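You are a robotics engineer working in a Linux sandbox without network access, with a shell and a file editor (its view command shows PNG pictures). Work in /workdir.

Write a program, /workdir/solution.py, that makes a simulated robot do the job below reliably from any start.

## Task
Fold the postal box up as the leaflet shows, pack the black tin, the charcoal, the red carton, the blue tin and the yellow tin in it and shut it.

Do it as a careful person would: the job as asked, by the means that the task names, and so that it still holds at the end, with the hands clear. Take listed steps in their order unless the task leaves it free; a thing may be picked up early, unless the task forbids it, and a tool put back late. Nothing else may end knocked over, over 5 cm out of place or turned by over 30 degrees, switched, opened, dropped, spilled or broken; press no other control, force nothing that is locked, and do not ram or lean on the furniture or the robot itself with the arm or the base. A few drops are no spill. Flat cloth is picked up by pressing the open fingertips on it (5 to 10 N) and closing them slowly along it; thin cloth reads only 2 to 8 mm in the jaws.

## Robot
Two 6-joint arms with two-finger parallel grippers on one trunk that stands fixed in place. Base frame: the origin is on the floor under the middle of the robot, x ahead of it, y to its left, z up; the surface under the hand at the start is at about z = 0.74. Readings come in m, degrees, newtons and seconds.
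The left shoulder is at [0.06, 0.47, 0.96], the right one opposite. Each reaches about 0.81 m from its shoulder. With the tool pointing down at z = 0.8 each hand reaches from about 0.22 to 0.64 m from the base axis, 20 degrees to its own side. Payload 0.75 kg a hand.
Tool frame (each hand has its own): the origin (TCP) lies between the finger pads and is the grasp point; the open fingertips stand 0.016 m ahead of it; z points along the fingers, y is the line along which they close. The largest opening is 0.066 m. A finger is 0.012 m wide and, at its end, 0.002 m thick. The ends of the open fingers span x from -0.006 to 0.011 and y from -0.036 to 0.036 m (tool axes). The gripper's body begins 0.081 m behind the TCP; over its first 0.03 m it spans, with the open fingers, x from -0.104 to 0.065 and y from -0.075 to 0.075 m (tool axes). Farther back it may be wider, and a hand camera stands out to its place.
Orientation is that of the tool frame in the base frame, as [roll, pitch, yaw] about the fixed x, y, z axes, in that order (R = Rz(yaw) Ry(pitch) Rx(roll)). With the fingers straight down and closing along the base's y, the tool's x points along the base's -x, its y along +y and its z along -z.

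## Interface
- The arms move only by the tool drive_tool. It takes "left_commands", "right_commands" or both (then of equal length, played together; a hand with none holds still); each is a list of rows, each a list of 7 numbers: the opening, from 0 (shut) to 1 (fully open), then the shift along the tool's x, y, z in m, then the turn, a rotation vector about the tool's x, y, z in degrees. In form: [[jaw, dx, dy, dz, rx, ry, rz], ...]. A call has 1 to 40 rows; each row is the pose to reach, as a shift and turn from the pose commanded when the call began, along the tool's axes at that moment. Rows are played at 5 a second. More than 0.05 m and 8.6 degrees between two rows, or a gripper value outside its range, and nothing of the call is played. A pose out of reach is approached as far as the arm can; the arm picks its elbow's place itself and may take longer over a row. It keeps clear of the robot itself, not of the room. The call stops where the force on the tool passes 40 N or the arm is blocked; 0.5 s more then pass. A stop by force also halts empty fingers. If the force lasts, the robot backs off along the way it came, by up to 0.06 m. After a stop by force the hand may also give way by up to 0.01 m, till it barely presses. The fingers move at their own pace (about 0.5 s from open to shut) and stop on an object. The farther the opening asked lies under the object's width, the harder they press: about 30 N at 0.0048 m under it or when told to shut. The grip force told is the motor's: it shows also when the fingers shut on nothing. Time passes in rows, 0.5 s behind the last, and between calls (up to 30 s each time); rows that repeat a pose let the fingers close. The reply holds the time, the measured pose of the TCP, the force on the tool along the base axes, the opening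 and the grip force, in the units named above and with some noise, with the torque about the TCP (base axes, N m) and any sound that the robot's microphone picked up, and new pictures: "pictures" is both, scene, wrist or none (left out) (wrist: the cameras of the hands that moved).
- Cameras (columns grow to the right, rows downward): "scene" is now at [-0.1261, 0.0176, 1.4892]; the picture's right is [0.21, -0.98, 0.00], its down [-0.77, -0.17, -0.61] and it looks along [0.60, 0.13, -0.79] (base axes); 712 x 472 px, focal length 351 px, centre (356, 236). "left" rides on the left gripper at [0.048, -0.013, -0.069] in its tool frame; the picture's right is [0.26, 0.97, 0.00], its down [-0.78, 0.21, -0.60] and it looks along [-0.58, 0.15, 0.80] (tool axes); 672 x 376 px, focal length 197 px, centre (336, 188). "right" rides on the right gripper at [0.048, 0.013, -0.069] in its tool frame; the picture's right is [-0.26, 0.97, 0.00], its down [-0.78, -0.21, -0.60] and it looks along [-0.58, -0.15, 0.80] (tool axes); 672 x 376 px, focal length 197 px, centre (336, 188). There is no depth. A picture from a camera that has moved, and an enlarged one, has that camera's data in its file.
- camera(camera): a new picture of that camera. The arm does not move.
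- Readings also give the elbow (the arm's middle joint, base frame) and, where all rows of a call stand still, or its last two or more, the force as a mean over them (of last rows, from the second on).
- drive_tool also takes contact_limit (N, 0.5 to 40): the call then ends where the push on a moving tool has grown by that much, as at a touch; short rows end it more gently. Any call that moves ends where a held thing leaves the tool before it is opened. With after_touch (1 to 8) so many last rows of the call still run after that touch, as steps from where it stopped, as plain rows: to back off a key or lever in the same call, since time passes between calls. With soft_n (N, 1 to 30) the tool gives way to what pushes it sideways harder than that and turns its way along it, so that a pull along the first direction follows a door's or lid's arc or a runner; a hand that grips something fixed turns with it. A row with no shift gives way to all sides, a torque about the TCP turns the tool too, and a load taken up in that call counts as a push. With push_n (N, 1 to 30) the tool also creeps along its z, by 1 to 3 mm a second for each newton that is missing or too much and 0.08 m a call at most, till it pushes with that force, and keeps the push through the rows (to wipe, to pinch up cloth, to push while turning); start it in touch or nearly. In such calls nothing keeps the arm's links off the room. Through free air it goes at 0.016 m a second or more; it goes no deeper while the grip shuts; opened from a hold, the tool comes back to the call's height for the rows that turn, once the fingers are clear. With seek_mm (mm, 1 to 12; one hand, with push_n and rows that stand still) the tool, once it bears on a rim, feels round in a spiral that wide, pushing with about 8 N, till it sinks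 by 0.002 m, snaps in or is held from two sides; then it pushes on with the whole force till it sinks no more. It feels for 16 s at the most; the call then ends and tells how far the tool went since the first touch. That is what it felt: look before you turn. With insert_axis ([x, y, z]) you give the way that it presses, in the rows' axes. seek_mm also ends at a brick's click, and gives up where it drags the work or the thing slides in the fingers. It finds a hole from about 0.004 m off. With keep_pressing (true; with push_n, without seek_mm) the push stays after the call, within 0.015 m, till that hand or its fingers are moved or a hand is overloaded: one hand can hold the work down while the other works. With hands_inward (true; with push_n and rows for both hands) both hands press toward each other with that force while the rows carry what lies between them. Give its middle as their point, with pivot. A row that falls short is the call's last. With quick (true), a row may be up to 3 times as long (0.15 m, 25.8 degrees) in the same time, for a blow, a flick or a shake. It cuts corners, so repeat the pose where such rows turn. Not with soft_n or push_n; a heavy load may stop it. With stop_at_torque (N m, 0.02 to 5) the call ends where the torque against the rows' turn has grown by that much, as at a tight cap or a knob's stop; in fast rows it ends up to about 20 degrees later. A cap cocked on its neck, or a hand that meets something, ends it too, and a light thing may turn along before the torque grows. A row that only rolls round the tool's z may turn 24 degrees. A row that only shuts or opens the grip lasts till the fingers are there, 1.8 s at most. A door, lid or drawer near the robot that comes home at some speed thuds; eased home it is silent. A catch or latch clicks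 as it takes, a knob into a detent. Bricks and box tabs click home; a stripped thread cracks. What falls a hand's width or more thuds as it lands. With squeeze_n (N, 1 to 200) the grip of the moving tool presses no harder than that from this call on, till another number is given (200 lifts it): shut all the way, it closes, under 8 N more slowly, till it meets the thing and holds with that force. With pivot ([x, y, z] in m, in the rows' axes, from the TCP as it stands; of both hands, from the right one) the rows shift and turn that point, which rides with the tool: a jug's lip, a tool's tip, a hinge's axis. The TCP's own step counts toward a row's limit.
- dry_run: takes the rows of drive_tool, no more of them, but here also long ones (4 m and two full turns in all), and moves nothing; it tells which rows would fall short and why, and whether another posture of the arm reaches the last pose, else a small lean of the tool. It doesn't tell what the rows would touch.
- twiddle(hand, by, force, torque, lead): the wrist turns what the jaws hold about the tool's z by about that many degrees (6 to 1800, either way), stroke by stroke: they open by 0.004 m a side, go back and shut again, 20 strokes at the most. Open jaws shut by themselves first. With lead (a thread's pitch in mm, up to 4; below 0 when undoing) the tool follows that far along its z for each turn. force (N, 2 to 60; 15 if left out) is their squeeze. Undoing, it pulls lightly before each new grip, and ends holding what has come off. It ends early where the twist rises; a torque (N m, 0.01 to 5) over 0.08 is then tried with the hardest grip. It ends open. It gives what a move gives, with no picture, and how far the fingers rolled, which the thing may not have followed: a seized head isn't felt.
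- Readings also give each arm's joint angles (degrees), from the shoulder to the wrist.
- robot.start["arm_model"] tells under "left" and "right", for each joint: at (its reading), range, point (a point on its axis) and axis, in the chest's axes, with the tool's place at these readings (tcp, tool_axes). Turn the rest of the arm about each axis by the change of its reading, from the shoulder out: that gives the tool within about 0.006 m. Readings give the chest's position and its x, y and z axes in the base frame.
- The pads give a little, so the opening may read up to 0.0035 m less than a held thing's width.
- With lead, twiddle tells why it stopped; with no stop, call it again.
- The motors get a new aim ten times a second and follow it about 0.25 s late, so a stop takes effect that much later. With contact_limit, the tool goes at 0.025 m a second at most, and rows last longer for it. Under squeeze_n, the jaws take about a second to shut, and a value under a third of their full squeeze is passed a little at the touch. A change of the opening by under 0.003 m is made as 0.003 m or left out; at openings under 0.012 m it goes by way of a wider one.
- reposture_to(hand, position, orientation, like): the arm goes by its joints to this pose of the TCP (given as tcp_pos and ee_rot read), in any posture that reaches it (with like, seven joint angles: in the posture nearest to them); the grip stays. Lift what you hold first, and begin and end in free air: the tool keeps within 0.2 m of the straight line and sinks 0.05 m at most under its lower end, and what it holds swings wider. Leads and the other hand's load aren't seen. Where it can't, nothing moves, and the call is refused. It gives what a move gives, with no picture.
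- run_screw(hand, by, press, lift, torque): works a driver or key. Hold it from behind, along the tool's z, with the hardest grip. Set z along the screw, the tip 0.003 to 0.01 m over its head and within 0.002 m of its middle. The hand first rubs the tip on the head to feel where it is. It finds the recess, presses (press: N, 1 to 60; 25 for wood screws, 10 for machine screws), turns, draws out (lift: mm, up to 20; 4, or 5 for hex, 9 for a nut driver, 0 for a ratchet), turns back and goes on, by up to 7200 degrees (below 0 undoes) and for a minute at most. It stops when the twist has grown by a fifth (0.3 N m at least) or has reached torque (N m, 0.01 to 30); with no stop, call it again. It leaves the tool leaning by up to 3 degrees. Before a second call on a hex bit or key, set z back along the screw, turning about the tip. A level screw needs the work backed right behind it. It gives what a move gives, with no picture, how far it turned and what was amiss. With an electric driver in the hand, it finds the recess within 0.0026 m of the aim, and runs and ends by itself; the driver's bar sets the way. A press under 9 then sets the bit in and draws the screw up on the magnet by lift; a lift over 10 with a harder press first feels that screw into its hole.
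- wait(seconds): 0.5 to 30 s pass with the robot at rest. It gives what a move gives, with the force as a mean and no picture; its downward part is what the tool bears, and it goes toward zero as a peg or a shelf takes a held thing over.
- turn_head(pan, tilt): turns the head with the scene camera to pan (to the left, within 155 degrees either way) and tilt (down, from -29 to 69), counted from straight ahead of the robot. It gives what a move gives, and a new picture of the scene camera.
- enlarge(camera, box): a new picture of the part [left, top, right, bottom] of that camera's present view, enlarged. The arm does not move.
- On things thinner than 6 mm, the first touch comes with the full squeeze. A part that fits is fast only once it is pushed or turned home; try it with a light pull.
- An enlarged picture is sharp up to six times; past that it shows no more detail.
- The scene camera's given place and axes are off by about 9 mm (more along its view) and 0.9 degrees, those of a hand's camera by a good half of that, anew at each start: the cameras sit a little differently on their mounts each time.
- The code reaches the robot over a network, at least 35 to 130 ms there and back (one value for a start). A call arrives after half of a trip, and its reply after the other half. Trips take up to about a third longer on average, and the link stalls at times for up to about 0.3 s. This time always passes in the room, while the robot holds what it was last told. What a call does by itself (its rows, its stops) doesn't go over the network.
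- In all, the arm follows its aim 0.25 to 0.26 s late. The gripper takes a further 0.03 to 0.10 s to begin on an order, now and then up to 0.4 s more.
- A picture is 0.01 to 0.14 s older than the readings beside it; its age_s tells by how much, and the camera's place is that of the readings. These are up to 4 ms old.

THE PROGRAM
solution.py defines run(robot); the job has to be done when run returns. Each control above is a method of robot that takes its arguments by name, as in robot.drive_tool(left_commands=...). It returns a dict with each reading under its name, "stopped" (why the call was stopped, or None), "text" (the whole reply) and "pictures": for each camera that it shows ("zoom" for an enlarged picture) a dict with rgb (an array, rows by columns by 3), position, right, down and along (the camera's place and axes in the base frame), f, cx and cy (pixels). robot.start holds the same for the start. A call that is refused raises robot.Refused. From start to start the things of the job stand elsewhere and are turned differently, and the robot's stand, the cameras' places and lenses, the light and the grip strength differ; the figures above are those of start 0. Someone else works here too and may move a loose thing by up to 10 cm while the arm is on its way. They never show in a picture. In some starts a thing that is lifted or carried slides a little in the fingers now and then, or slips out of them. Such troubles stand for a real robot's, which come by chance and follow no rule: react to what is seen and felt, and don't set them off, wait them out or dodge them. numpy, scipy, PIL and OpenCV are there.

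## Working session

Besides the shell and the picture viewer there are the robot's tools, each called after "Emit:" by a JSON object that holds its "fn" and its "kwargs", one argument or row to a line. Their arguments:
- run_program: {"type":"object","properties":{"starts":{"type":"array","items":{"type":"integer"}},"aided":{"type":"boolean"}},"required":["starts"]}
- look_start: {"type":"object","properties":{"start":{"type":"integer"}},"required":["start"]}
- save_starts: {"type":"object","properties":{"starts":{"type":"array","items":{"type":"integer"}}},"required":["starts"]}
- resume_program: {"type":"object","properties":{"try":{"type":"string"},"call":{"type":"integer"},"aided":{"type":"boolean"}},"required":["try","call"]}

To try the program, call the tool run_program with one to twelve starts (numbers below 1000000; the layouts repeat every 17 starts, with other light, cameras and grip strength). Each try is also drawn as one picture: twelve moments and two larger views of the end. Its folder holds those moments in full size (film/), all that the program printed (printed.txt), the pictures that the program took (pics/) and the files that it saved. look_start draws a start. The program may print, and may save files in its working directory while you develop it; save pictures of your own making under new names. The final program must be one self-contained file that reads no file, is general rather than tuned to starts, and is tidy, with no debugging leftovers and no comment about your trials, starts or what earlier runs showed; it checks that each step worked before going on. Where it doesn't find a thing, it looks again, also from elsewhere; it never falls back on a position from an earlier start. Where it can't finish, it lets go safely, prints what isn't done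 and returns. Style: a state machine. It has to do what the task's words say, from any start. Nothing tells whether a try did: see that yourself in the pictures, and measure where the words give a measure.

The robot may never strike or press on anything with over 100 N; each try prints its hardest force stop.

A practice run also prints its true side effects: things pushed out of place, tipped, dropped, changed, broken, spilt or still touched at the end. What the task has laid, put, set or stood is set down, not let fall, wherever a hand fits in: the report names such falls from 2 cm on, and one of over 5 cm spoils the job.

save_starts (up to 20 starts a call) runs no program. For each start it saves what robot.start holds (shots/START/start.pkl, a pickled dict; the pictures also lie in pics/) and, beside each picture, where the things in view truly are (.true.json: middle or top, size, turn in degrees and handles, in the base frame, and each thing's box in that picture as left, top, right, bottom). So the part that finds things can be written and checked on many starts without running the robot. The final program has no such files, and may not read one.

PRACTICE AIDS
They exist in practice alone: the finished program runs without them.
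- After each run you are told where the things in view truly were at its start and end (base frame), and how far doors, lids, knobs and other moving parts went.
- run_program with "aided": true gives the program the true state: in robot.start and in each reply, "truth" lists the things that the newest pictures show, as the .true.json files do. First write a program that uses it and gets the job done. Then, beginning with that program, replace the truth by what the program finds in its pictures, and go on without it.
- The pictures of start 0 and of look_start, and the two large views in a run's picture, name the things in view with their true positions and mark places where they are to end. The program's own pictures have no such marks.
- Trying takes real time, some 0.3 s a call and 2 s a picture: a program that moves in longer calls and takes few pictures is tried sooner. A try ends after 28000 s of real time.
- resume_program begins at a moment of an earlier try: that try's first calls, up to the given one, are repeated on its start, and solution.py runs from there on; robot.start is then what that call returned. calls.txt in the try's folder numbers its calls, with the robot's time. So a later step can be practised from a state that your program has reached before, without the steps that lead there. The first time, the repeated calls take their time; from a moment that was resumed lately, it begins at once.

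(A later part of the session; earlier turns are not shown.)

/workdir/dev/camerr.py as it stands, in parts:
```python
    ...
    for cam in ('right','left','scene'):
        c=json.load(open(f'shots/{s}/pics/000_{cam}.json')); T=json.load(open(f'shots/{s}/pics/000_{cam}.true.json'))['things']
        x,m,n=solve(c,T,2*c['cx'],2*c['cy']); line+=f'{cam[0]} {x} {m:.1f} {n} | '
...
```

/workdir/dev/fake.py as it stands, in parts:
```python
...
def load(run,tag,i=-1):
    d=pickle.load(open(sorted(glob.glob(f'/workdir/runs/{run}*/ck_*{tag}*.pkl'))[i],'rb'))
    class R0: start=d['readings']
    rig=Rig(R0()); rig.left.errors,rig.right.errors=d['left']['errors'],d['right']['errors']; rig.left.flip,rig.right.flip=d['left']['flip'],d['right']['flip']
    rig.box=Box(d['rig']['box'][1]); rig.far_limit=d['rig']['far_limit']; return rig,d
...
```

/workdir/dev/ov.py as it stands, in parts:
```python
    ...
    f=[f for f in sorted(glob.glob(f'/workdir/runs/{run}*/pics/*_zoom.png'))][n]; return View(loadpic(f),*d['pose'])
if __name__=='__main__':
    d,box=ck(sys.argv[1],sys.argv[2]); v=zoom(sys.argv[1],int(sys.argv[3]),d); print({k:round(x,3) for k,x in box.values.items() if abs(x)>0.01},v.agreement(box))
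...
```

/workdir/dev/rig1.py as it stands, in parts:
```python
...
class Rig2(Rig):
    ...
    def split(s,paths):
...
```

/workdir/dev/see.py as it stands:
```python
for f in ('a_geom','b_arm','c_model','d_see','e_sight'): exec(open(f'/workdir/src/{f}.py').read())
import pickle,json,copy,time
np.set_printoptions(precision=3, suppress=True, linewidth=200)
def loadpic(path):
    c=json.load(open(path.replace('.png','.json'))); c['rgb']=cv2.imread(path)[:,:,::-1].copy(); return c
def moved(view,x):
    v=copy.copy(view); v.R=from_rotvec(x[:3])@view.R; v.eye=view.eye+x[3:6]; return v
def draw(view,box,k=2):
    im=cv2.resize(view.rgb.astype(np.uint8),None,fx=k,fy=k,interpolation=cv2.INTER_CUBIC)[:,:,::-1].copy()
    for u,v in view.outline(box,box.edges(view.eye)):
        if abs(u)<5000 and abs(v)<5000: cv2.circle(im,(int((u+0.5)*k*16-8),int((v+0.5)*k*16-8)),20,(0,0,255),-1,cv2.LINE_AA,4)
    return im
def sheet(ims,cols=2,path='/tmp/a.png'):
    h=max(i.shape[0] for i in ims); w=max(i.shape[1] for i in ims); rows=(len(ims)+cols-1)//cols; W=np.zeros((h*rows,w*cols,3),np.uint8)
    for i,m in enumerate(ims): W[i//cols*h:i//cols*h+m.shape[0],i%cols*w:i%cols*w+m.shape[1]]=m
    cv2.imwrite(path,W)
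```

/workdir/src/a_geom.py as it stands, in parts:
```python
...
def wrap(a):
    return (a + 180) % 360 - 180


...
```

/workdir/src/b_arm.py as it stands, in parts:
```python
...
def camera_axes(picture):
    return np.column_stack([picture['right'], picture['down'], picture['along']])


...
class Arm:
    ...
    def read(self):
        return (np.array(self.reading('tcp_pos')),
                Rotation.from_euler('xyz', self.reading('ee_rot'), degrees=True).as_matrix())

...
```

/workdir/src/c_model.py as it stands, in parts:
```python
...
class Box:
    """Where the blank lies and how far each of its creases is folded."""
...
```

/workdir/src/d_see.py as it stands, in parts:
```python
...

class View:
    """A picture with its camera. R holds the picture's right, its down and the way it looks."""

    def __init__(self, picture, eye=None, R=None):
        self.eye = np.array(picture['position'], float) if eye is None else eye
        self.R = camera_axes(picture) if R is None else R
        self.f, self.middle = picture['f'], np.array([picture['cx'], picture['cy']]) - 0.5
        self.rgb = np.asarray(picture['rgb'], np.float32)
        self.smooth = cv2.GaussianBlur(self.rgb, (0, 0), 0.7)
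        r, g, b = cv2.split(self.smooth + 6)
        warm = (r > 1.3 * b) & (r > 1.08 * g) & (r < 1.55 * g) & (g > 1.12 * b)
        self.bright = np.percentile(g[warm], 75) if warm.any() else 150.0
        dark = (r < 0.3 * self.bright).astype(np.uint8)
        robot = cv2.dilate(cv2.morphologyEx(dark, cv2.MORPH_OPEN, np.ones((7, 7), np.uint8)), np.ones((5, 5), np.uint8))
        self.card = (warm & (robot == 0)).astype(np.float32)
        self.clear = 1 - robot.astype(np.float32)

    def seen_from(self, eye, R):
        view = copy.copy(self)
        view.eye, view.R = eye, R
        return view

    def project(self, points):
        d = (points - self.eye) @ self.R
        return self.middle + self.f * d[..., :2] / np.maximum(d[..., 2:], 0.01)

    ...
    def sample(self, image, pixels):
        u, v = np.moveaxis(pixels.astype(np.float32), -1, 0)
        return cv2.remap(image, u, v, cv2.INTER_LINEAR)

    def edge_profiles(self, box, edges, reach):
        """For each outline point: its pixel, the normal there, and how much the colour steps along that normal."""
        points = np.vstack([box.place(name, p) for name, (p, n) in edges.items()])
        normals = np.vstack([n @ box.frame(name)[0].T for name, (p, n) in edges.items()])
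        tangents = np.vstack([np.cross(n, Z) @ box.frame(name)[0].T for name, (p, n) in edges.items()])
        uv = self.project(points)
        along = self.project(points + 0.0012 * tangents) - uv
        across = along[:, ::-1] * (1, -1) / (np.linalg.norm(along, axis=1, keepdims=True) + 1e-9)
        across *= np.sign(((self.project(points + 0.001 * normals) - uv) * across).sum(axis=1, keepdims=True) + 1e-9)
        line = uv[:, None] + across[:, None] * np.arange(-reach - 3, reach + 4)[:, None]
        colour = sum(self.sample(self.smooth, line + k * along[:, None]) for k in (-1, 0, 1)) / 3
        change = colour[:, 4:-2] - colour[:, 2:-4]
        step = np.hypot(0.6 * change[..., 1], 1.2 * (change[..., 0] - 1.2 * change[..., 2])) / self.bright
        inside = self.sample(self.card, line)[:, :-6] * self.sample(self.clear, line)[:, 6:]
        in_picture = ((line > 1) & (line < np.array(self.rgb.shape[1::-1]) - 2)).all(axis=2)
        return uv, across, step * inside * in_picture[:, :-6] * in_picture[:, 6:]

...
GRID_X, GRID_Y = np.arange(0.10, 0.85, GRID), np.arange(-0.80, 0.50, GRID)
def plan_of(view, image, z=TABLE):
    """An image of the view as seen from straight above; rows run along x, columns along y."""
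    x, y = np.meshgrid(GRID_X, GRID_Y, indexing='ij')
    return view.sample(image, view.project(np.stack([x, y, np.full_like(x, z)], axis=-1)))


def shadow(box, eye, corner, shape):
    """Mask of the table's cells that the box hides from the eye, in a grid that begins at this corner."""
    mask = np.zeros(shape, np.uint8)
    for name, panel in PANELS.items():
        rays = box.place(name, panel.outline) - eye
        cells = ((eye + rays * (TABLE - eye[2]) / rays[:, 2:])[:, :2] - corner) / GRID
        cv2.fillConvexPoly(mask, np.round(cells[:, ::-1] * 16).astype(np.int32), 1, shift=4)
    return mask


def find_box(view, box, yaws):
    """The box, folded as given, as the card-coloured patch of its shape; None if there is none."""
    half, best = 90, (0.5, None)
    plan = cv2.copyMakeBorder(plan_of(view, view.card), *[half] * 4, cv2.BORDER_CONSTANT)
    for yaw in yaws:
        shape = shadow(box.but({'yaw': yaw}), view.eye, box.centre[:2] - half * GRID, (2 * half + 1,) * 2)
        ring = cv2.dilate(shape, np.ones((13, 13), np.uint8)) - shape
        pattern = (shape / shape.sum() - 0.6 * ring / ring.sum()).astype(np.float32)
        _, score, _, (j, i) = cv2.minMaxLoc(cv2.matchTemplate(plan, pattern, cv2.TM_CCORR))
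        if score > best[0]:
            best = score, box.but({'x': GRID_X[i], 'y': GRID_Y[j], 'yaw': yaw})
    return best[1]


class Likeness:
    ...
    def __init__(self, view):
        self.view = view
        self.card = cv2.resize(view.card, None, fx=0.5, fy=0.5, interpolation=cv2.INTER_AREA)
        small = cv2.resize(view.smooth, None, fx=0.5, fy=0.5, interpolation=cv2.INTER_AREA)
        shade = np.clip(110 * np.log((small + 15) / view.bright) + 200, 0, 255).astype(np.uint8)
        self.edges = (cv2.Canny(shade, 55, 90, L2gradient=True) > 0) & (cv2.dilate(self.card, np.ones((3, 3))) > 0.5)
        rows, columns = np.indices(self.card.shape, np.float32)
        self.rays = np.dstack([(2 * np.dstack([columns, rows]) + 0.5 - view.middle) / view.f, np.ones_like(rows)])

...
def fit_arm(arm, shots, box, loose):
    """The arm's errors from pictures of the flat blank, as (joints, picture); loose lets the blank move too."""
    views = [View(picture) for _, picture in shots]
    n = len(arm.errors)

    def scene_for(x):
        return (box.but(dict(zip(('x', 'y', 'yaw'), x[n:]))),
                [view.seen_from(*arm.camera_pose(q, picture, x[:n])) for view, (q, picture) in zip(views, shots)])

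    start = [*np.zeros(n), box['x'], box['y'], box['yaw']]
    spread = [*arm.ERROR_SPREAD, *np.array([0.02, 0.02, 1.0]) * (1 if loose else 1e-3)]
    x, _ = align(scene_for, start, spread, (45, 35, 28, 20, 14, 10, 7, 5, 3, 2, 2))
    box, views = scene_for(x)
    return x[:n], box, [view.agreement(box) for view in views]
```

View /workdir/start0/pics/000_scene.png

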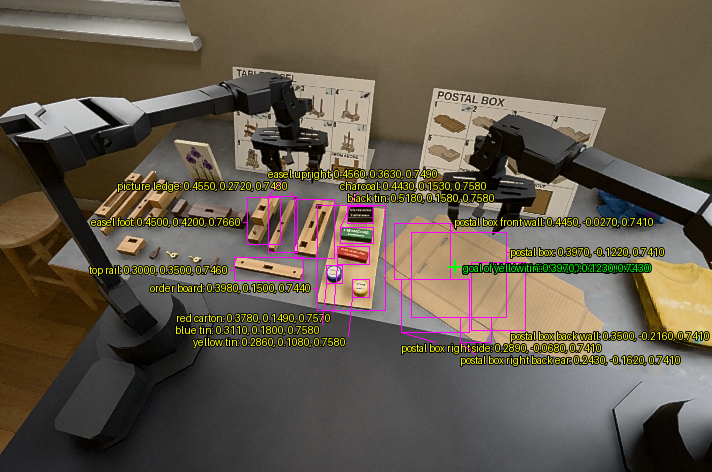

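```bash
cd /workdir && cat > dev/g1.py <<'E'
exec(open('dev/see.py').read())
ims=[]
for s in (2,8,13):
    d=pickle.load(open(f'runs/067_start{s}/goods.pkl','rb'))
    print(s,[(k,p['rgb'].shape,round(p['f'])) for k,p,e,R in d['views']])
    for n in ('black tin','charcoal','red carton','blue tin','yellow tin','order board'):
        print('  ',n,{k:v for k,v in d['T'].get(n,{}).items() if k in('centre','size','yaw','top')})
    ims.append(d['views'][1][1]['rgb'][:,:,::-1])
    ims.append(d['views'][0][1]['rgb'][:,:,::-1])
sheet(ims)
E
python3 dev/g1.py
```

```text
2 [('wide', (472, 712, 3), 278), ('zoom', (472, 712, 3), 1158), ('charcoal', (376, 672, 3), 197), ('red carton', (376, 672, 3), 197), ('blue tin', (376, 672, 3), 197), ('yellow tin', (376, 672, 3), 197)]
   black tin {'centre': [0.576, 0.196, 0.758], 'size': [0.072, 0.046, 0.02], 'yaw': -84.0}
   charcoal {'centre': [0.501, 0.197, 0.758], 'size': [0.085, 0.03, 0.02], 'yaw': -91.0}
   red carton {'centre': [0.436, 0.198, 0.757], 'size': [0.078, 0.026, 0.018], 'yaw': -98.0}
   blue tin {'centre': [0.371, 0.235, 0.758], 'size': [0.04, 0.04, 0.021], 'yaw': -91.0}
   yellow tin {'centre': [0.34, 0.165, 0.758], 'size': [0.04, 0.04, 0.021], 'yaw': -91.0}
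   order board {}
8 [('wide', (472, 712, 3), 354), ('zoom', (472, 712, 3), 1157), ('charcoal', (376, 672, 3), 197), ('red carton', (376, 672, 3), 197), ('blue tin', (376, 672, 3), 197), ('yellow tin', (376, 672, 3), 197)]
   black tin {'centre': [0.599, 0.057, 0.758], 'size': [0.072, 0.046, 0.02], 'yaw': -83.0}
   charcoal {'centre': [0.524, 0.057, 0.758], 'size': [0.085, 0.03, 0.02], 'yaw': -91.0}
   red carton {'centre': [0.459, 0.058, 0.757], 'size': [0.078, 0.026, 0.018], 'yaw': -97.0}
   blue tin {'centre': [0.394, 0.094, 0.758], 'size': [0.04, 0.04, 0.021], 'yaw': -90.0}
   yellow tin {'centre': [0.364, 0.024, 0.758], 'size': [0.04, 0.04, 0.021], 'yaw': -90.0}
   order board {}
13 [('wide', (472, 712, 3), 341), ('zoom', (472, 712, 3), 1146), ('black tin', (376, 672, 3), 197), ('charcoal', (376, 672, 3), 197), ('red carton', (376, 672, 3), 197), ('blue tin', (376, 672, 3), 197), ('yellow tin', (376, 672, 3), 197)]
   black tin {'centre': [0.552, 0.141, 0.758], 'size': [0.072, 0.046, 0.02], 'yaw': -82.0}
   charcoal {'centre': [0.477, 0.14, 0.758], 'size': [0.085, 0.03, 0.02], 'yaw': -90.0}
   red carton {'centre': [0.412, 0.139, 0.757], 'size': [0.078, 0.026, 0.018], 'yaw': -96.0}
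   blue tin {'centre': [0.346, 0.173, 0.758], 'size': [0.04, 0.04, 0.021], 'yaw': -89.0}
   yellow tin {'centre': [0.318, 0.103, 0.758], 'size': [0.04, 0.04, 0.021], 'yaw': -89.0}
   order board {}
```

View /tmp/a.png

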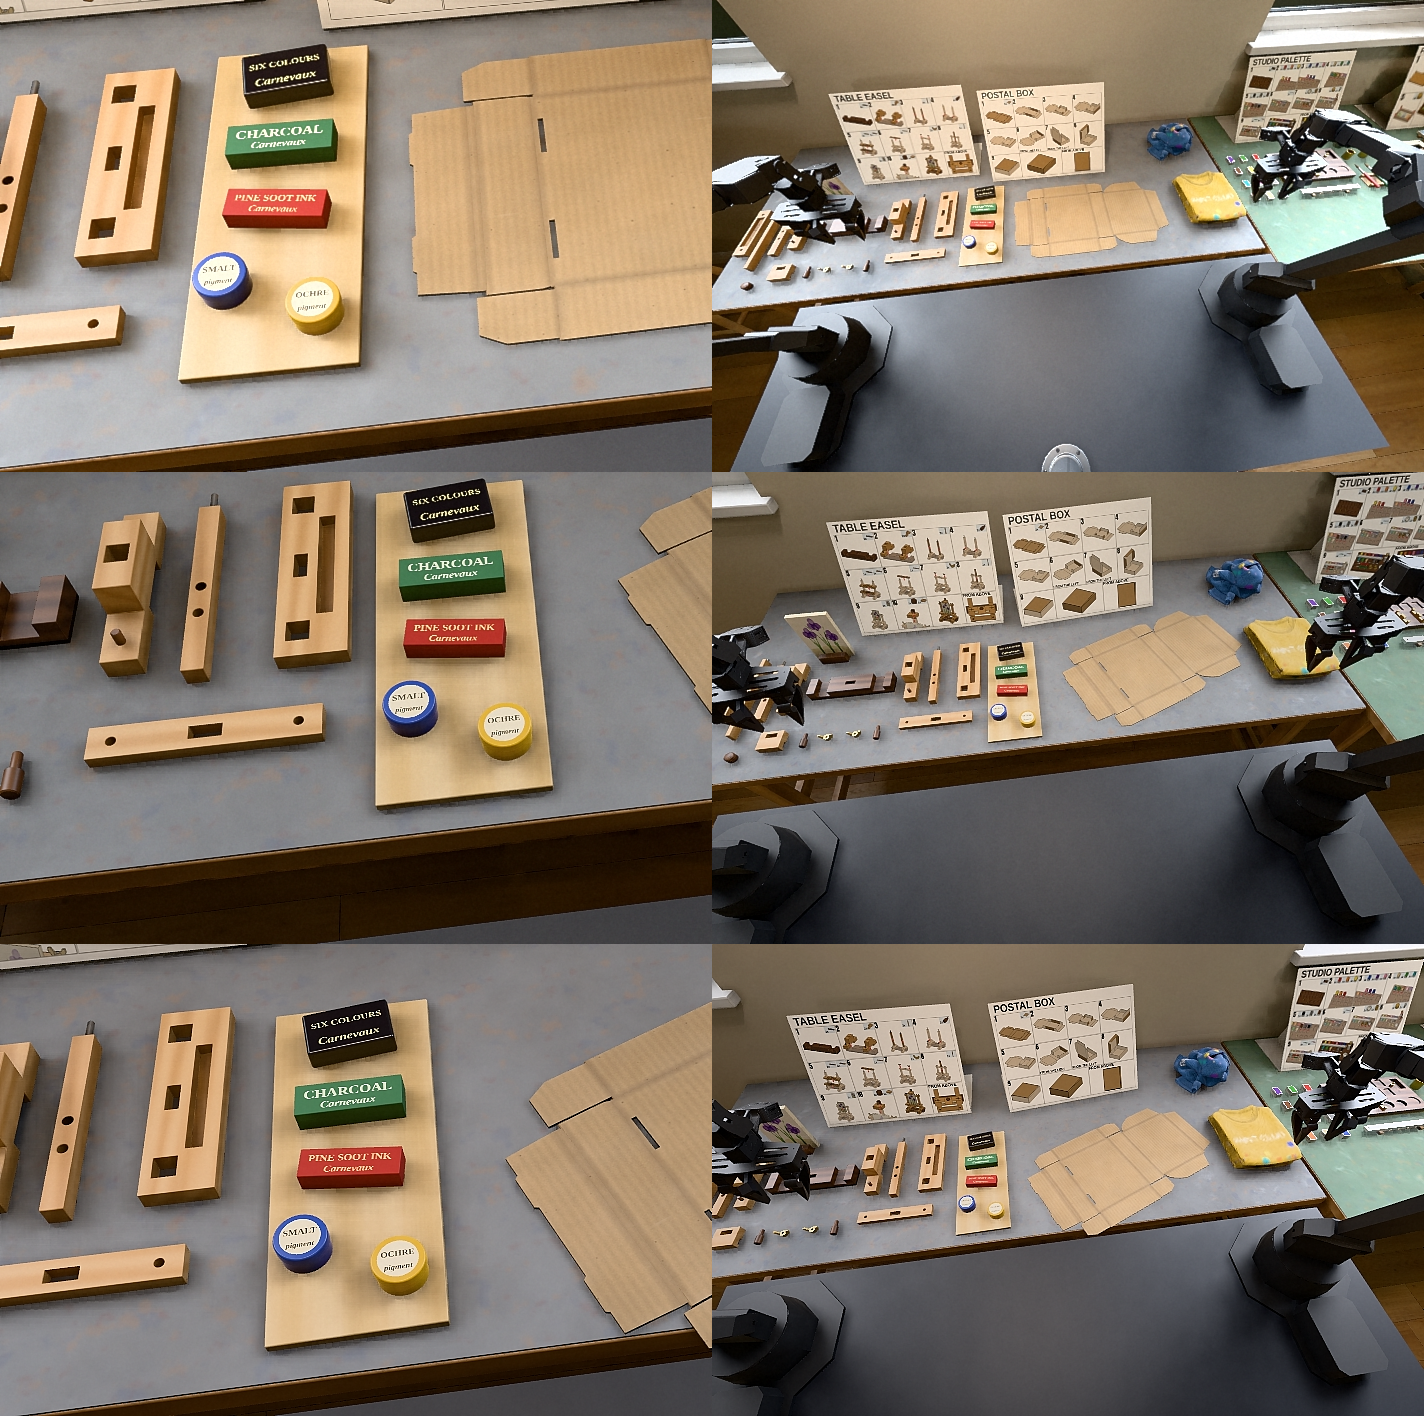

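```bash
cd /workdir && cat > dev/g1.py <<'E'
exec(open('dev/see.py').read())
ims=[]
for s,ks in ((13,(2,3,6)),(8,(2,4,5))):
    d=pickle.load(open(f'runs/067_start{s}/goods.pkl','rb'))
    for k in ks: ims.append(d['views'][k][1]['rgb'][:,:,::-1])
sheet(ims)
E
python3 dev/g1.py
```

```text
(no output)
```

View /tmp/a.png

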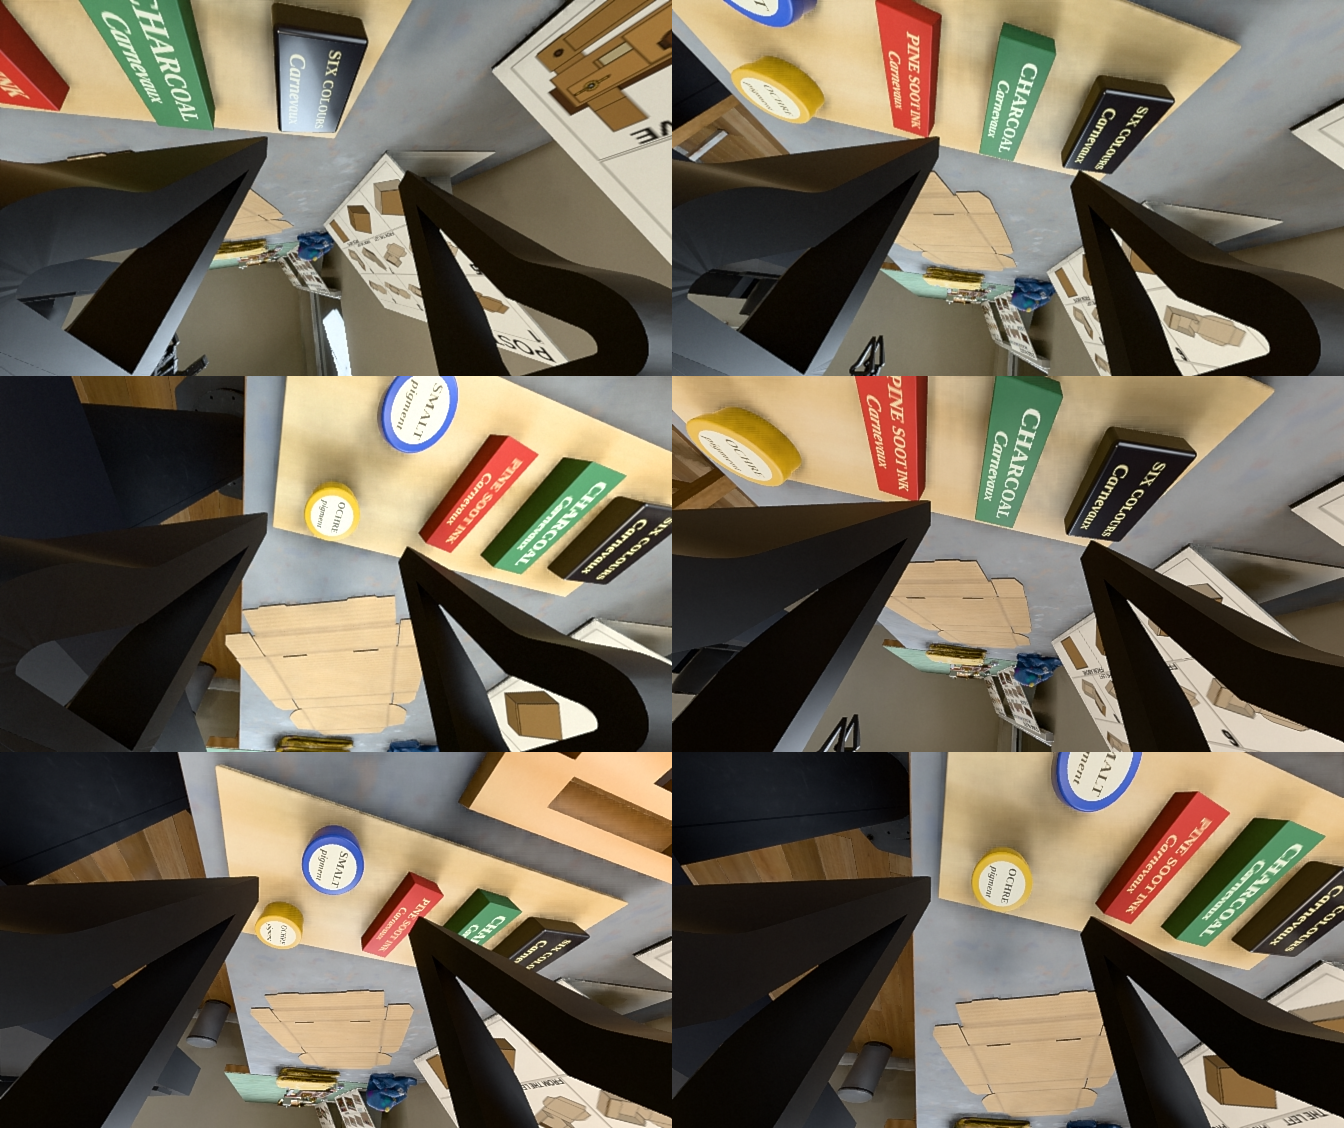

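Emit:
{"fn": "save_starts", "kwargs": {
  "starts": [17,18,19,20,21,22,23,24,25,26,27,28,29,30,31,32,33]
}}

```text
shots/17: start.pkl, pics/000_scene.true.json, pics/000_right.true.json, pics/000_left.true.json
shots/18: start.pkl, pics/000_scene.true.json, pics/000_right.true.json, pics/000_left.true.json
shots/19: start.pkl, pics/000_scene.true.json, pics/000_right.true.json, pics/000_left.true.json
shots/20: start.pkl, pics/000_scene.true.json, pics/000_right.true.json, pics/000_left.true.json
shots/21: start.pkl, pics/000_scene.true.json, pics/000_right.true.json, pics/000_left.true.json
shots/22: start.pkl, pics/000_scene.true.json, pics/000_right.true.json, pics/000_left.true.json
shots/23: start.pkl, pics/000_scene.true.json, pics/000_right.true.json, pics/000_left.true.json
shots/24: start.pkl, pics/000_scene.true.json, pics/000_right.true.json, pics/000_left.true.json
shots/25: start.pkl, pics/000_scene.true.json, pics/000_right.true.json, pics/000_left.true.json
shots/26: start.pkl, pics/000_scene.true.json, pics/000_right.true.json, pics/000_left.true.json
shots/27: start.pkl, pics/000_scene.true.json, pics/000_right.true.json, pics/000_left.true.json
shots/28: start.pkl, pics/000_scene.true.json, pics/000_right.true.json, pics/000_left.true.json
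shots/29: start.pkl, pics/000_scene.true.json, pics/000_right.true.json, pics/000_left.true.json
shots/30: start.pkl, pics/000_scene.true.json, pics/000_right.true.json, pics/000_left.true.json
shots/31: start.pkl, pics/000_scene.true.json, pics/000_right.true.json, pics/000_left.true.json
shots/32: start.pkl, pics/000_scene.true.json, pics/000_right.true.json, pics/000_left.true.json
shots/33: start.pkl, pics/000_scene.true.json, pics/000_right.true.json, pics/000_left.true.json
```

```bash
cd /workdir && ls shots/3 shots/3/pics && python3 -c "
import json
T=json.load(open('shots/3/pics/000_scene.true.json')); T=T['things'] if isinstance(T,dict) else T
for t in T: print(str(t)[:200])"
```

```text
shots/3:
pics
start.pkl

shots/3/pics:
000_left.json
000_left.png
000_left.true.json
000_right.json
000_right.png
000_right.true.json
000_scene.json
000_scene.png
000_scene.true.json
{'name': 'postal box', 'centre': [0.441, -0.193, 0.742], 'size': [0.193, 0.163, 0.003], 'yaw': -150.0, 'tilt': 0, 'foot_top_z': [0.74, 0.743], 'box': [289, 239, 385, 315]}
{'name': 'black tin', 'centre': [0.546, 0.134, 0.758], 'size': [0.072, 0.046, 0.02], 'yaw': -84.0, 'tilt': 0, 'foot_top_z': [0.748, 0.768], 'box': [185, 264, 218, 291]}
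{'name': 'postal box inside', 'top': [0.442, -0.195, 0.743], 'size': [0.166, 0.126], 'yaw': -150.0}
{'name': 'charcoal', 'centre': [0.471, 0.135, 0.758], 'size': [0.085, 0.03, 0.02], 'yaw': -91.0, 'tilt': 0, 'foot_top_z': [0.748, 0.768], 'box': [184, 288, 224, 313]}
{'name': 'red carton', 'centre': [0.406, 0.135, 0.757], 'size': [0.078, 0.026, 0.018], 'yaw': -98.0, 'tilt': 0, 'foot_top_z': [0.748, 0.766], 'box': [187, 313, 225, 333]}
{'name': 'blue tin', 'centre': [0.342, 0.172, 0.758], 'size': [0.04, 0.04, 0.021], 'yaw': -91.0, 'tilt': 0, 'foot_top_z': [0.748, 0.769], 'box': [180, 342, 202, 363]}
{'name': 'yellow tin', 'centre': [0.311, 0.103, 0.758], 'size': [0.04, 0.04, 0.021], 'yaw': -91.0, 'tilt': 0, 'foot_top_z': [0.748, 0.769], 'box': [215, 344, 237, 365]}
{'name': 'postal box right front ear', 'centre': [0.283, -0.162, 0.742], 'handles': [[0.275, -0.14, 0.742]], 'moves': 'turns', 'axis': [0.86, 0.51, 0.0], 'pivot': [0.297, -0.188, 0.742], 'now': -0.0, 
{'name': 'postal box front wall', 'centre': [0.387, -0.102, 0.742], 'moves': 'turns', 'axis': [0.86, 0.51, 0.0], 'pivot': [0.4, -0.123, 0.742], 'now': -0.0, 'shut_open': [90.0, 0.0], 'box': [274, 275,
{'name': 'postal box wall top', 'centre': [0.373, -0.079, 0.742], 'moves': 'turns', 'axis': [0.86, 0.51, 0.0], 'pivot': [0.375, -0.082, 0.742], 'now': 0.0, 'shut_open': [90.0, 0.0], 'box': [274, 288, 
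{'name': 'postal box inner wall', 'centre': [0.36, -0.055, 0.742], 'handles': [[0.352, -0.042, 0.742]], 'moves': 'turns', 'axis': [0.86, 0.51, 0.0], 'pivot': [0.372, -0.076, 0.742], 'now': 0.0, 'shut_
{'name': 'order board', 'centre': [0.426, 0.135, 0.744], 'size': [0.13, 0.32, 0.008], 'yaw': -91.0, 'tilt': 0, 'foot_top_z': [0.74, 0.748], 'box': [176, 262, 246, 394]}
{'name': 'postal box right side', 'centre': [0.337, -0.255, 0.742], 'moves': 'turns', 'axis': [-0.51, 0.86, 0.0], 'pivot': [0.358, -0.242, 0.742], 'now': -0.0, 'shut_open': [90.0, 0.0], 'box': [346, 2
{'name': 'postal box left front ear', 'centre': [0.49, -0.04, 0.742], 'handles': [[0.47, -0.025, 0.742]], 'moves': 'turns', 'axis': [0.86, 0.51, 0.0], 'pivot': [0.506, -0.065, 0.742], 'now': -0.0, 'sh
{'name': 'top rail', 'centre': [0.35, 0.35, 0.746], 'size': [0.176, 0.029, 0.012], 'yaw': -90.0, 'tilt': 0, 'foot_top_z': [0.74, 0.752], 'box': [54, 360, 151, 405]}
{'name': 'picture ledge', 'centre': [0.505, 0.272, 0.748], 'size': [0.19, 0.058, 0.016], 'yaw': 0.0, 'tilt': 0, 'foot_top_z': [0.74, 0.756], 'box': [129, 276, 160, 350]}
```

```bash
cd /workdir && cat > dev/g2.py <<'E'
exec(open('dev/see.py').read())
ims=[]
for s in range(34):
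    p=loadpic(f'shots/{s}/pics/000_scene.png'); T=json.load(open(f'shots/{s}/pics/000_scene.true.json')); T=T['things'] if isinstance(T,dict) else T
    T={t['name']:t for t in T}
    v=View(p); b=T.get('order board')
    c=v.project(np.array(b['centre'])) if b else v.project(np.array([.42,.14,.75]))
    u0,v0=int(c[0])-50,int(c[1])-75
    im=cv2.copyMakeBorder(p['rgb'],100,100,100,100,cv2.BORDER_CONSTANT)[v0+100:v0+250,u0+100:u0+200,::-1]
    im=cv2.resize(im,None,fx=1.5,fy=1.5,interpolation=cv2.INTER_CUBIC); cv2.putText(im,f'{s} {v.bright:.0f}',(2,12),0,.45,(255,255,0),1)
    ims.append(im)
sheet(ims,9)
E
python3 dev/g2.py
```

```text
(no output)
```

View /tmp/a.png

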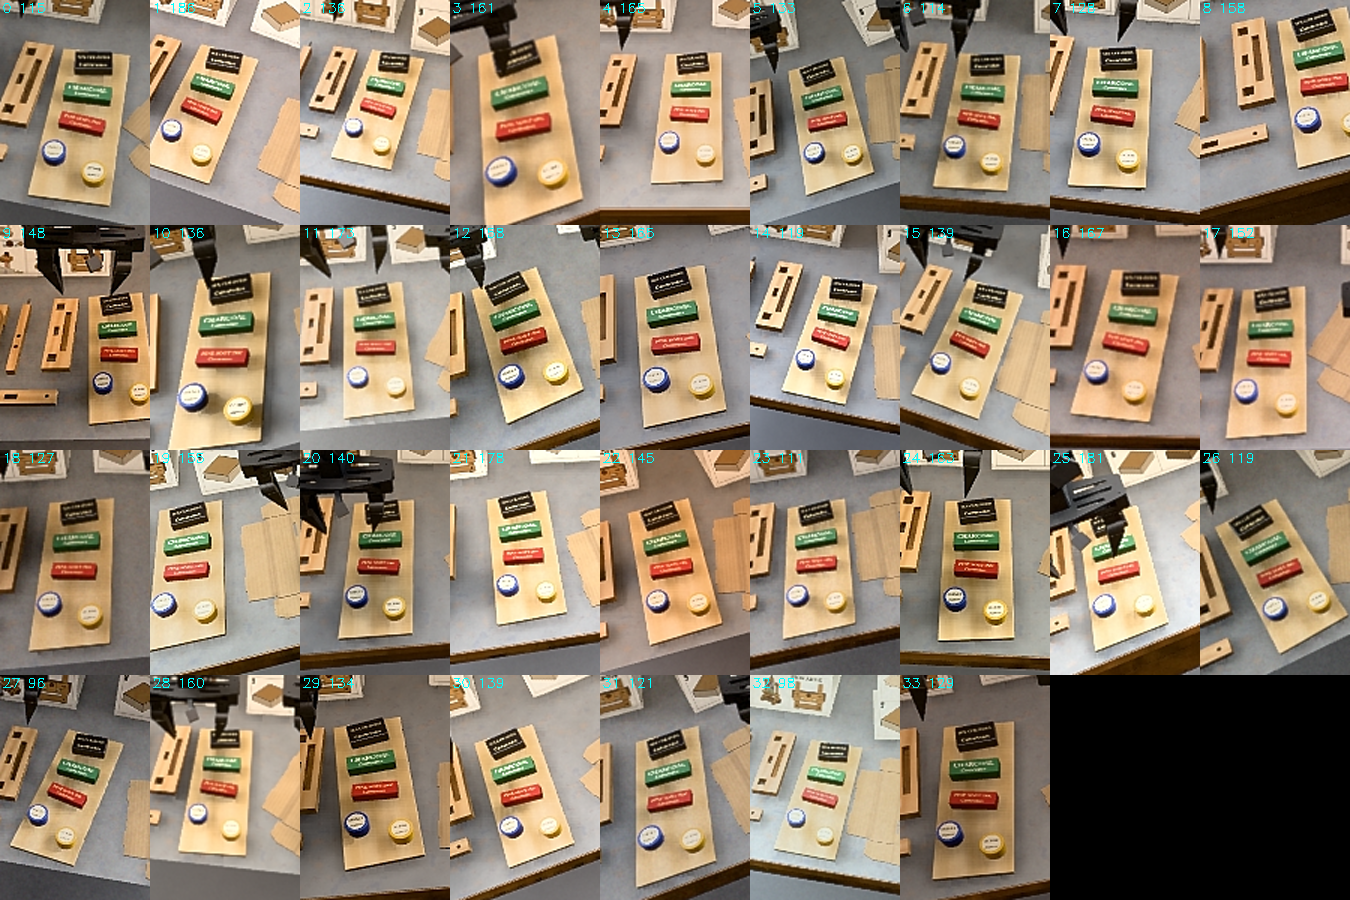

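```bash
cd /workdir && cat > dev/g3.py <<'E'
exec(open('dev/see.py').read())
def things(s,cam='scene'):
    T=json.load(open(f'shots/{s}/pics/000_{cam}.true.json')); T=T['things'] if isinstance(T,dict) else T
    return {t['name']:t for t in T}
def tbox(s):
    t=things(s)['postal box']; return Box({'x':t['centre'][0],'y':t['centre'][1],'yaw':t['yaw']})
if __name__=='__main__':
  for s in range(34):
    b=tbox(s); out=f'{s:2d}'
    for cam in ('scene','right','left'):
        v=View(loadpic(f'shots/{s}/pics/000_{cam}.png'))
        g=np.array([b(x,y,0.003) for x in np.linspace(-.07,.07,12) for y in np.linspace(-.14,.26,30)])
        ring=np.array([b(x,y,0) for x in (-.18,-.17,-.19) for y in np.linspace(-.16,.3,30)]+[b(x,y,0) for x in (-.14,-.12,.12,.14) for y in (.31,.33,.35)])
        def col(P):
            uv=v.project(P); c=v.sample(v.smooth,uv[None])[0]; c=c[c.max(axis=1)>60]
            return np.median(c,axis=0) if len(c)>10 else np.full(3,np.nan)
        c,t=col(g),col(ring); q=np.log(c/t)
        out+=f' | {t.round(0)} {c.round(0)} rg {q[0]-q[1]:.2f} gb {q[1]-q[2]:.2f}'
    print(out.replace('. ',' ').replace('.]',']'))
E
python3 dev/g3.py
```

```text
 0 | [142 141 138] [187 156 116] rg 0.17 gb 0.28 | [155 151 144] [212 176 128] rg 0.16 gb 0.27 | [133 129 125] [200 164 119] rg 0.17 gb 0.28
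 1 | [155 144 140] [211 170 125] rg 0.14 gb 0.28 | [118 108 105] [155 117  82] rg 0.19 gb 0.34 | [136 126 122] [206 162 119] rg 0.17 gb 0.28
 2 | [157 146 127] [222 182 134] rg 0.13 gb 0.17 | [138 125 110] [211 167 119] rg 0.13 gb 0.22 | [91 76 59] [237 191 140] rg 0.03 gb 0.05
 3 | [134 120 108] [220 172 124] rg 0.13 gb 0.23 | [152 145 134] [213 177 128] rg 0.14 gb 0.24 | [nan nan nan] [222 186 139] rg nan gb nan
 4 | [143 134 127] [222 177 129] rg 0.16 gb 0.27 | [147 135 135] [201 158 120] rg 0.16 gb 0.27 | [69 47 25] [236 177 125] rg -0.09 gb -0.30
 5 | [106 105 101] [148 124  89] rg 0.17 gb 0.29 | [128 130 117] [168 149 111] rg 0.14 gb 0.18 | [127 120 111] [167 135  92] rg 0.16 gb 0.30
 6 | [130 129 126] [195 163 120] rg 0.17 gb 0.28 | [131 135 135] [202 174 133] rg 0.18 gb 0.27 | [nan nan nan] [199 169 126] rg nan gb nan
 7 | [154 155 158] [214 181 141] rg 0.17 gb 0.27 | [183 161 135] [205 175 136] rg 0.03 gb 0.08 | [nan nan nan] [186 169 137] rg nan gb nan
 8 | [144 143 142] [200 168 129] rg 0.16 gb 0.26 | [151 145 138] [206 169 125] rg 0.15 gb 0.26 | [nan nan nan] [nan nan nan] rg nan gb nan
 9 | [140 125 111] [202 156 107] rg 0.15 gb 0.26 | [133 124 114] [194 157 113] rg 0.15 gb 0.24 | [141 125 104] [228 174 118] rg 0.15 gb 0.20
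10 | [111 104  94] [161 130  89] rg 0.15 gb 0.27 | [132 129 121] [181 154 108] rg 0.14 gb 0.29 | [137 135 130] [168 140  98] rg 0.17 gb 0.31
11 | [158 153 146] [219 182 132] rg 0.16 gb 0.27 | [148 146 139] [217 182 134] rg 0.16 gb 0.26 | [149 143 137] [205 166 121] rg 0.16 gb 0.28
12 | [160 159 155] [209 179 136] rg 0.15 gb 0.25 | [152 148 140] [198 166 120] rg 0.14 gb 0.27 | [145 142 134] [181 151 107] rg 0.16 gb 0.28
13 | [146 143 143] [203 169 131] rg 0.16 gb 0.25 | [155 157 156] [219 192 149] rg 0.15 gb 0.25 | [155 160 160] [203 178 138] rg 0.16 gb 0.25
14 | [142 141 143] [208 180 142] rg 0.14 gb 0.25 | [130 128 131] [186 161 128] rg 0.14 gb 0.25 | [162 161 163] [230 197 154] rg 0.14 gb 0.27
15 | [161 162 162] [223 191 146] rg 0.16 gb 0.27 | [177 177 176] [241 205 158] rg 0.16 gb 0.26 | [nan nan nan] [213 176 132] rg nan gb nan
16 | [136 118 107] [202 154 110] rg 0.13 gb 0.23 | [125 112 106] [187 151 112] rg 0.11 gb 0.24 | [nan nan nan] [166 135 101] rg nan gb nan
17 | [159 149 150] [222 176 135] rg 0.16 gb 0.27 | [160 154 152] [236 193 149] rg 0.16 gb 0.25 | [135 137 145] [183 156 125] rg 0.18 gb 0.27
18 | [106  98  92] [150 116  79] rg 0.17 gb 0.32 | [107 103 100] [148 121  86] rg 0.17 gb 0.32 | [137 126 114] [170 133  87] rg 0.17 gb 0.31
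19 | [140 138 132] [200 170 122] rg 0.15 gb 0.28 | [156 153 144] [210 176 128] rg 0.16 gb 0.26 | [153 146 137] [211 171 122] rg 0.16 gb 0.28
20 | [135 125 114] [186 152 111] rg 0.12 gb 0.22 | [138 127 116] [193 157 115] rg 0.12 gb 0.22 | [nan nan nan] [191 154 114] rg nan gb nan
21 | [187 181 172] [248 208 158] rg 0.14 gb 0.23 | [153 151 148] [208 177 136] rg 0.15 gb 0.25 | [62 58 55] [212 173 132] rg 0.13 gb 0.23
22 | [129 107  88] [176 128  83] rg 0.13 gb 0.25 | [124 106  87] [171 127  84] rg 0.14 gb 0.22 | [114  97  81] [191 145  95] rg 0.11 gb 0.25
23 | [131 127 124] [195 161 120] rg 0.16 gb 0.28 | [104 103  99] [173 144 105] rg 0.17 gb 0.28 | [196 167 126] [211 179 134] rg 0.00 gb 0.01
24 | [150 145 134] [207 173 121] rg 0.15 gb 0.27 | [125 121 114] [175 146 103] rg 0.15 gb 0.28 | [140 136 123] [183 151 107] rg 0.16 gb 0.24
25 | [189 185 181] [255 227 181] rg 0.10 gb 0.20 | [179 183 185] [253 225 185] rg 0.14 gb 0.21 | [199 196 192] [254 236 191] rg 0.06 gb 0.19
26 | [123 121 116] [188 160 118] rg 0.14 gb 0.26 | [130 128 123] [194 164 123] rg 0.15 gb 0.25 | [159 132 110] [213 168 121] rg 0.05 gb 0.15
27 | [131 131 130] [208 175 135] rg 0.17 gb 0.26 | [144 144 141] [227 194 146] rg 0.16 gb 0.27 | [132 128 127] [197 162 123] rg 0.16 gb 0.27
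28 | [174 166 153] [224 182 131] rg 0.16 gb 0.25 | [157 149 139] [229 190 138] rg 0.13 gb 0.25 | [156 149 141] [202 166 117] rg 0.16 gb 0.29
29 | [128 117 107] [172 138  98] rg 0.13 gb 0.25 | [129 121 112] [182 148 106] rg 0.14 gb 0.26 | [nan nan nan] [149 120  85] rg nan gb nan
30 | [177 169 162] [238 197 148] rg 0.14 gb 0.25 | [184 169 152] [252 201 142] rg 0.14 gb 0.24 | [174 162 150] [235 188 135] rg 0.15 gb 0.26
31 | [132 132 134] [187 157 121] rg 0.17 gb 0.27 | [165 164 166] [219 187 144] rg 0.15 gb 0.27 | [nan nan nan] [236 202 156] rg nan gb nan
32 | [148 152 148] [203 180 136] rg 0.15 gb 0.25 | [172 166 158] [223 185 136] rg 0.15 gb 0.26 | [nan nan nan] [nan nan nan] rg nan gb nan
33 | [106  97  89] [162 126  86] rg 0.16 gb 0.29 | [122 111 104] [176 138  99] rg 0.15 gb 0.26 | [160 141 132] [215 164 115] rg 0.15 gb 0.29
```

```bash
cd /workdir && python3 - <<'E'
import re
p='src/d_see.py'; s=open(p).read()
old=s[s.index('class View:'):s.index('    def seen_from')]
new='''GREY, BRIGHT = 128, 165


class View:
    """A picture with its camera. R holds the picture's right, its down and the way it looks.

    Colours are scaled so that the table, given as `grey`, comes out a neutral GREY.
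    `mask` marks the stuff that is looked for, card at first; `clear` marks what is not the robot.
    """

    def __init__(self, picture, grey=GREY, eye=None, R=None):
        self.eye = np.array(picture['position'], float) if eye is None else eye
        self.R = camera_axes(picture) if R is None else R
        self.f, self.middle = picture['f'], np.array([picture['cx'], picture['cy']]) - 0.5
        self.rgb = (np.asarray(picture['rgb']) * (GREY / np.asarray(grey))).astype(np.float32)
        self.smooth = cv2.GaussianBlur(self.rgb, (0, 0), 0.7)
        r, g, b = cv2.split(self.smooth + 6)
        warm = (r > 1.2 * b) & (r > 1.03 * g) & (r < 1.45 * g) & (g > 1.08 * b)
        dark = (r < 0.3 * BRIGHT).astype(np.uint8)
        robot = cv2.dilate(cv2.morphologyEx(dark, cv2.MORPH_OPEN, np.ones((7, 7), np.uint8)), np.ones((5, 5), np.uint8))
        self.mask = (warm & (robot == 0)).astype(np.float32)
        self.clear = 1 - robot.astype(np.float32)

    def looking_for(self, colour):
        view = copy.copy(self)
        view.mask = colour(*cv2.split(self.smooth + 6)).astype(np.float32)
        view.clear = 1 - view.mask
        return view

'''
s=s.replace(old,new)
s=s.replace('self.sample(self.card,','self.sample(self.mask,').replace('view.card','view.mask').replace('self.bright','BRIGHT').replace('view.bright','BRIGHT')
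s=s.replace('''def shadow(box''','''def table_colour(pictures):
    """The colour of the table in a camera's pictures: the least warm of what covers much of it."""
    views = [View(picture) for picture in pictures]
    middle = np.ix_((GRID_X > 0.3) & (GRID_X < 0.58), (GRID_Y > -0.5) & (GRID_Y < 0.3))
    colours = np.vstack([plan_of(view, view.smooth)[middle].reshape(-1, 3) for view in views])
    colours = colours[colours.min(axis=1) > 55]
    ranked = colours[np.argsort(colours[:, 0] / colours[:, 2])]
    return np.median(ranked[len(ranked) // 12:len(ranked) // 3], axis=0)


def shadow(box''')
s=s.replace("views = [View(picture) for _, picture in shots]","views = [View(picture, arm.grey) for _, picture in shots]")
open(p,'w').write(s)
E
cat > dev/g4.py <<'E'
__name__='x'; exec(open('dev/g3.py').read())
rows=[]
for s in range(34):
    p=loadpic(f'shots/{s}/pics/000_scene.png'); w=table_colour([p]); v=View(p,w); T=things(s); b=tbox(s)
    f=find_box(v,Box({'x':.4,'y':-.15,'yaw':0}),range(0,360,4))
    print(s,w.round(0),None if f is None else ((f.centre-b.centre)[:2].round(3),round(wrap(f['yaw']-b['yaw']))),end=' | ' if s%2==0 else '\n')
    c=v.project(np.array(T.get('order board',{'centre':[.42,.14,.75]})['centre']))
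    u0,v0=int(c[0])-50,int(c[1])-75
    im=cv2.copyMakeBorder(v.rgb.clip(0,255).astype(np.uint8),100,100,100,100,cv2.BORDER_CONSTANT)[v0+100:v0+250,u0+100:u0+200,::-1]
    rows.append(cv2.resize(im,None,fx=1.5,fy=1.5,interpolation=cv2.INTER_CUBIC))
sheet(rows,9)
for s in (2,8,13):
    d=pickle.load(open(f'runs/067_start{s}/goods.pkl','rb')); vs=d['views']
    for k,p,e,R in vs: p.update(position=e,right=R[:,0],down=R[:,1],along=R[:,2])
    w=table_colour([vs[0][1]]); v=View(vs[1][1],w); off=Box(d['box']).centre-tbox(s).centre; off[2]=0
    print(s,w,table_colour([x[1] for x in vs[2:]]))
    for n in ('black tin','charcoal','red carton','blue tin','yellow tin'):
        t=d['T'][n]; c=np.array(t['centre'])+off; h=t['size'][1]/2
        print('  ',n,[v.sample(v.smooth,v.project(np.array([c+q]))[None])[0,0].round(0) for q in ((-h,0,0),(h-.003,0,.01),(0,0,.01))], 'board',v.sample(v.smooth,v.project(np.array([c+(-h-.015,0,-.01)]))[None])[0,0].round(0))
E
python3 dev/g4.py
```

```text
0 [139. 137. 134.] (array([-0.005, -0.014]), 3) | 1 [162. 148. 139.] (array([ 0.018, -0.016]), -1)
2 [172. 168. 159.] (array([ 0.025, -0.007]), 0) | 3 [165. 152. 140.] (array([-0.005,  0.005]), 2)
4 [173. 159. 144.] (array([-0.016,  0.012]), -2) | 5 [108. 106. 102.] (array([-0.013,  0.001]), 0)
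6 [148. 142. 124.] (array([-0.005, -0.01 ]), -2) | 7 [159. 158. 156.] (array([-0.004,  0.029]), -2)
8 [162. 161. 162.] (array([-0.011, -0.006]), -2) | 9 [141. 123. 107.] (array([-0.019,  0.007]), -1)
10 [120. 112. 101.] (array([ 0.   , -0.001]), 0) | 11 [160. 156. 149.] (array([-0.003,  0.006]), 2)
12 [159. 158. 151.] (array([0.004, 0.011]), -2) | 13 [152. 147. 146.] (array([-0.009,  0.003]), 0)
14 [167. 164. 158.] (array([ 0.008, -0.014]), 0) | 15 [170. 168. 154.] (array([-0.008,  0.002]), 1)
16 [149. 131. 118.] (array([-0.005, -0.005]), -2) | 17 [157. 147. 146.] (array([-0.005,  0.002]), 3)
18 [117. 106.  94.] (array([-0.002,  0.   ]), -1) | 19 [160. 154. 139.] (array([-0.015,  0.013]), 0)
20 [140. 132. 123.] (array([ 0.003, -0.006]), 2) | 21 [189. 183. 172.] (array([ 0.028, -0.004]), -2)
22 [133. 110.  91.] (array([0.003, 0.013]), 0) | 23 [153. 148. 140.] (array([0.015, 0.01 ]), 2)
24 [155. 149. 133.] (array([-0.004, -0.003]), 2) | 25 [228. 230. 229.] (array([-0.003,  0.026]), -2)
26 [124. 123. 117.] (array([-0.015,  0.003]), -1) | 27 [124. 122. 121.] (array([-0.004,  0.019]), 0)
28 [170. 162. 150.] (array([0.025, 0.01 ]), 2) | 29 [142. 126. 109.] (array([ 0.02 , -0.005]), 2)
30 [184. 176. 166.] (array([0.003, 0.007]), 0) | 31 [142. 139. 132.] (array([-0.012,  0.002]), 0)
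32 [157. 160. 154.] (array([-0.028,  0.006]), 1) | 33 [115. 103.  93.] (array([-0.013,  0.003]), -2)
2 [172.292 163.998 149.699] [173.156 160.828 143.732]
   black tin [array([37., 27.,  4.], dtype=float32), array([52., 47., 48.], dtype=float32), array([26., 18., 17.], dtype=float32)] board [173. 152. 122.]
   charcoal [array([31., 40.,  6.], dtype=float32), array([ 71., 119.,  89.], dtype=float32), array([ 73., 119.,  90.], dtype=float32)] board [176. 155. 124.]
   red carton [array([77., 21.,  1.], dtype=float32), array([171.,  67.,  62.], dtype=float32), array([175.,  67.,  64.], dtype=float32)] board [187. 167. 136.]
   blue tin [array([85., 71., 59.], dtype=float32), array([189., 197., 198.], dtype=float32), array([187., 196., 196.], dtype=float32)] board [189. 181. 162.]
   yellow tin [array([91., 66., 18.], dtype=float32), array([189., 196., 192.], dtype=float32), array([189., 197., 195.], dtype=float32)] board [189. 182. 164.]
8 [162.907 162.546 164.159] [162.61  163.904 164.931]
   black tin [array([28., 20.,  2.], dtype=float32), array([57., 54., 54.], dtype=float32), array([15., 10., 10.], dtype=float32)] board [144. 124.  90.]
   charcoal [array([20., 29.,  3.], dtype=float32), array([55., 94., 62.], dtype=float32), array([57., 95., 63.], dtype=float32)] board [146. 124.  88.]
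   red carton [array([60., 13.,  1.], dtype=float32), array([143.,  42.,  33.], dtype=float32), array([143.,  41.,  32.], dtype=float32)] board [153. 129.  92.]
   blue tin [array([21., 11., 15.], dtype=float32), array([158., 160., 168.], dtype=float32), array([183., 174., 155.], dtype=float32)] board [173. 148. 108.]
   yellow tin [array([71., 48.,  3.], dtype=float32), array([187., 169., 128.], dtype=float32), array([181., 174., 154.], dtype=float32)] board [176. 155. 120.]
13 [153.545 148.457 146.841] [168.411 171.414 162.746]
   black tin [array([33., 23.,  3.], dtype=float32), array([37., 34., 35.], dtype=float32), array([19., 13., 15.], dtype=float32)] board [158. 138. 104.]
   charcoal [array([23., 32.,  3.], dtype=float32), array([ 62., 108.,  75.], dtype=float32), array([ 63., 106.,  75.], dtype=float32)] board [163. 141. 103.]
   red carton [array([65., 14.,  1.], dtype=float32), array([156.,  51.,  41.], dtype=float32), array([161.,  51.,  44.], dtype=float32)] board [173. 149. 111.]
   blue tin [array([57., 44., 36.], dtype=float32), array([194., 192., 181.], dtype=float32), array([195., 191., 175.], dtype=float32)] board [186. 162. 124.]
   yellow tin [array([74., 50.,  3.], dtype=float32), array([198., 185., 150.], dtype=float32), array([193., 189., 174.], dtype=float32)] board [187. 168. 135.]
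```

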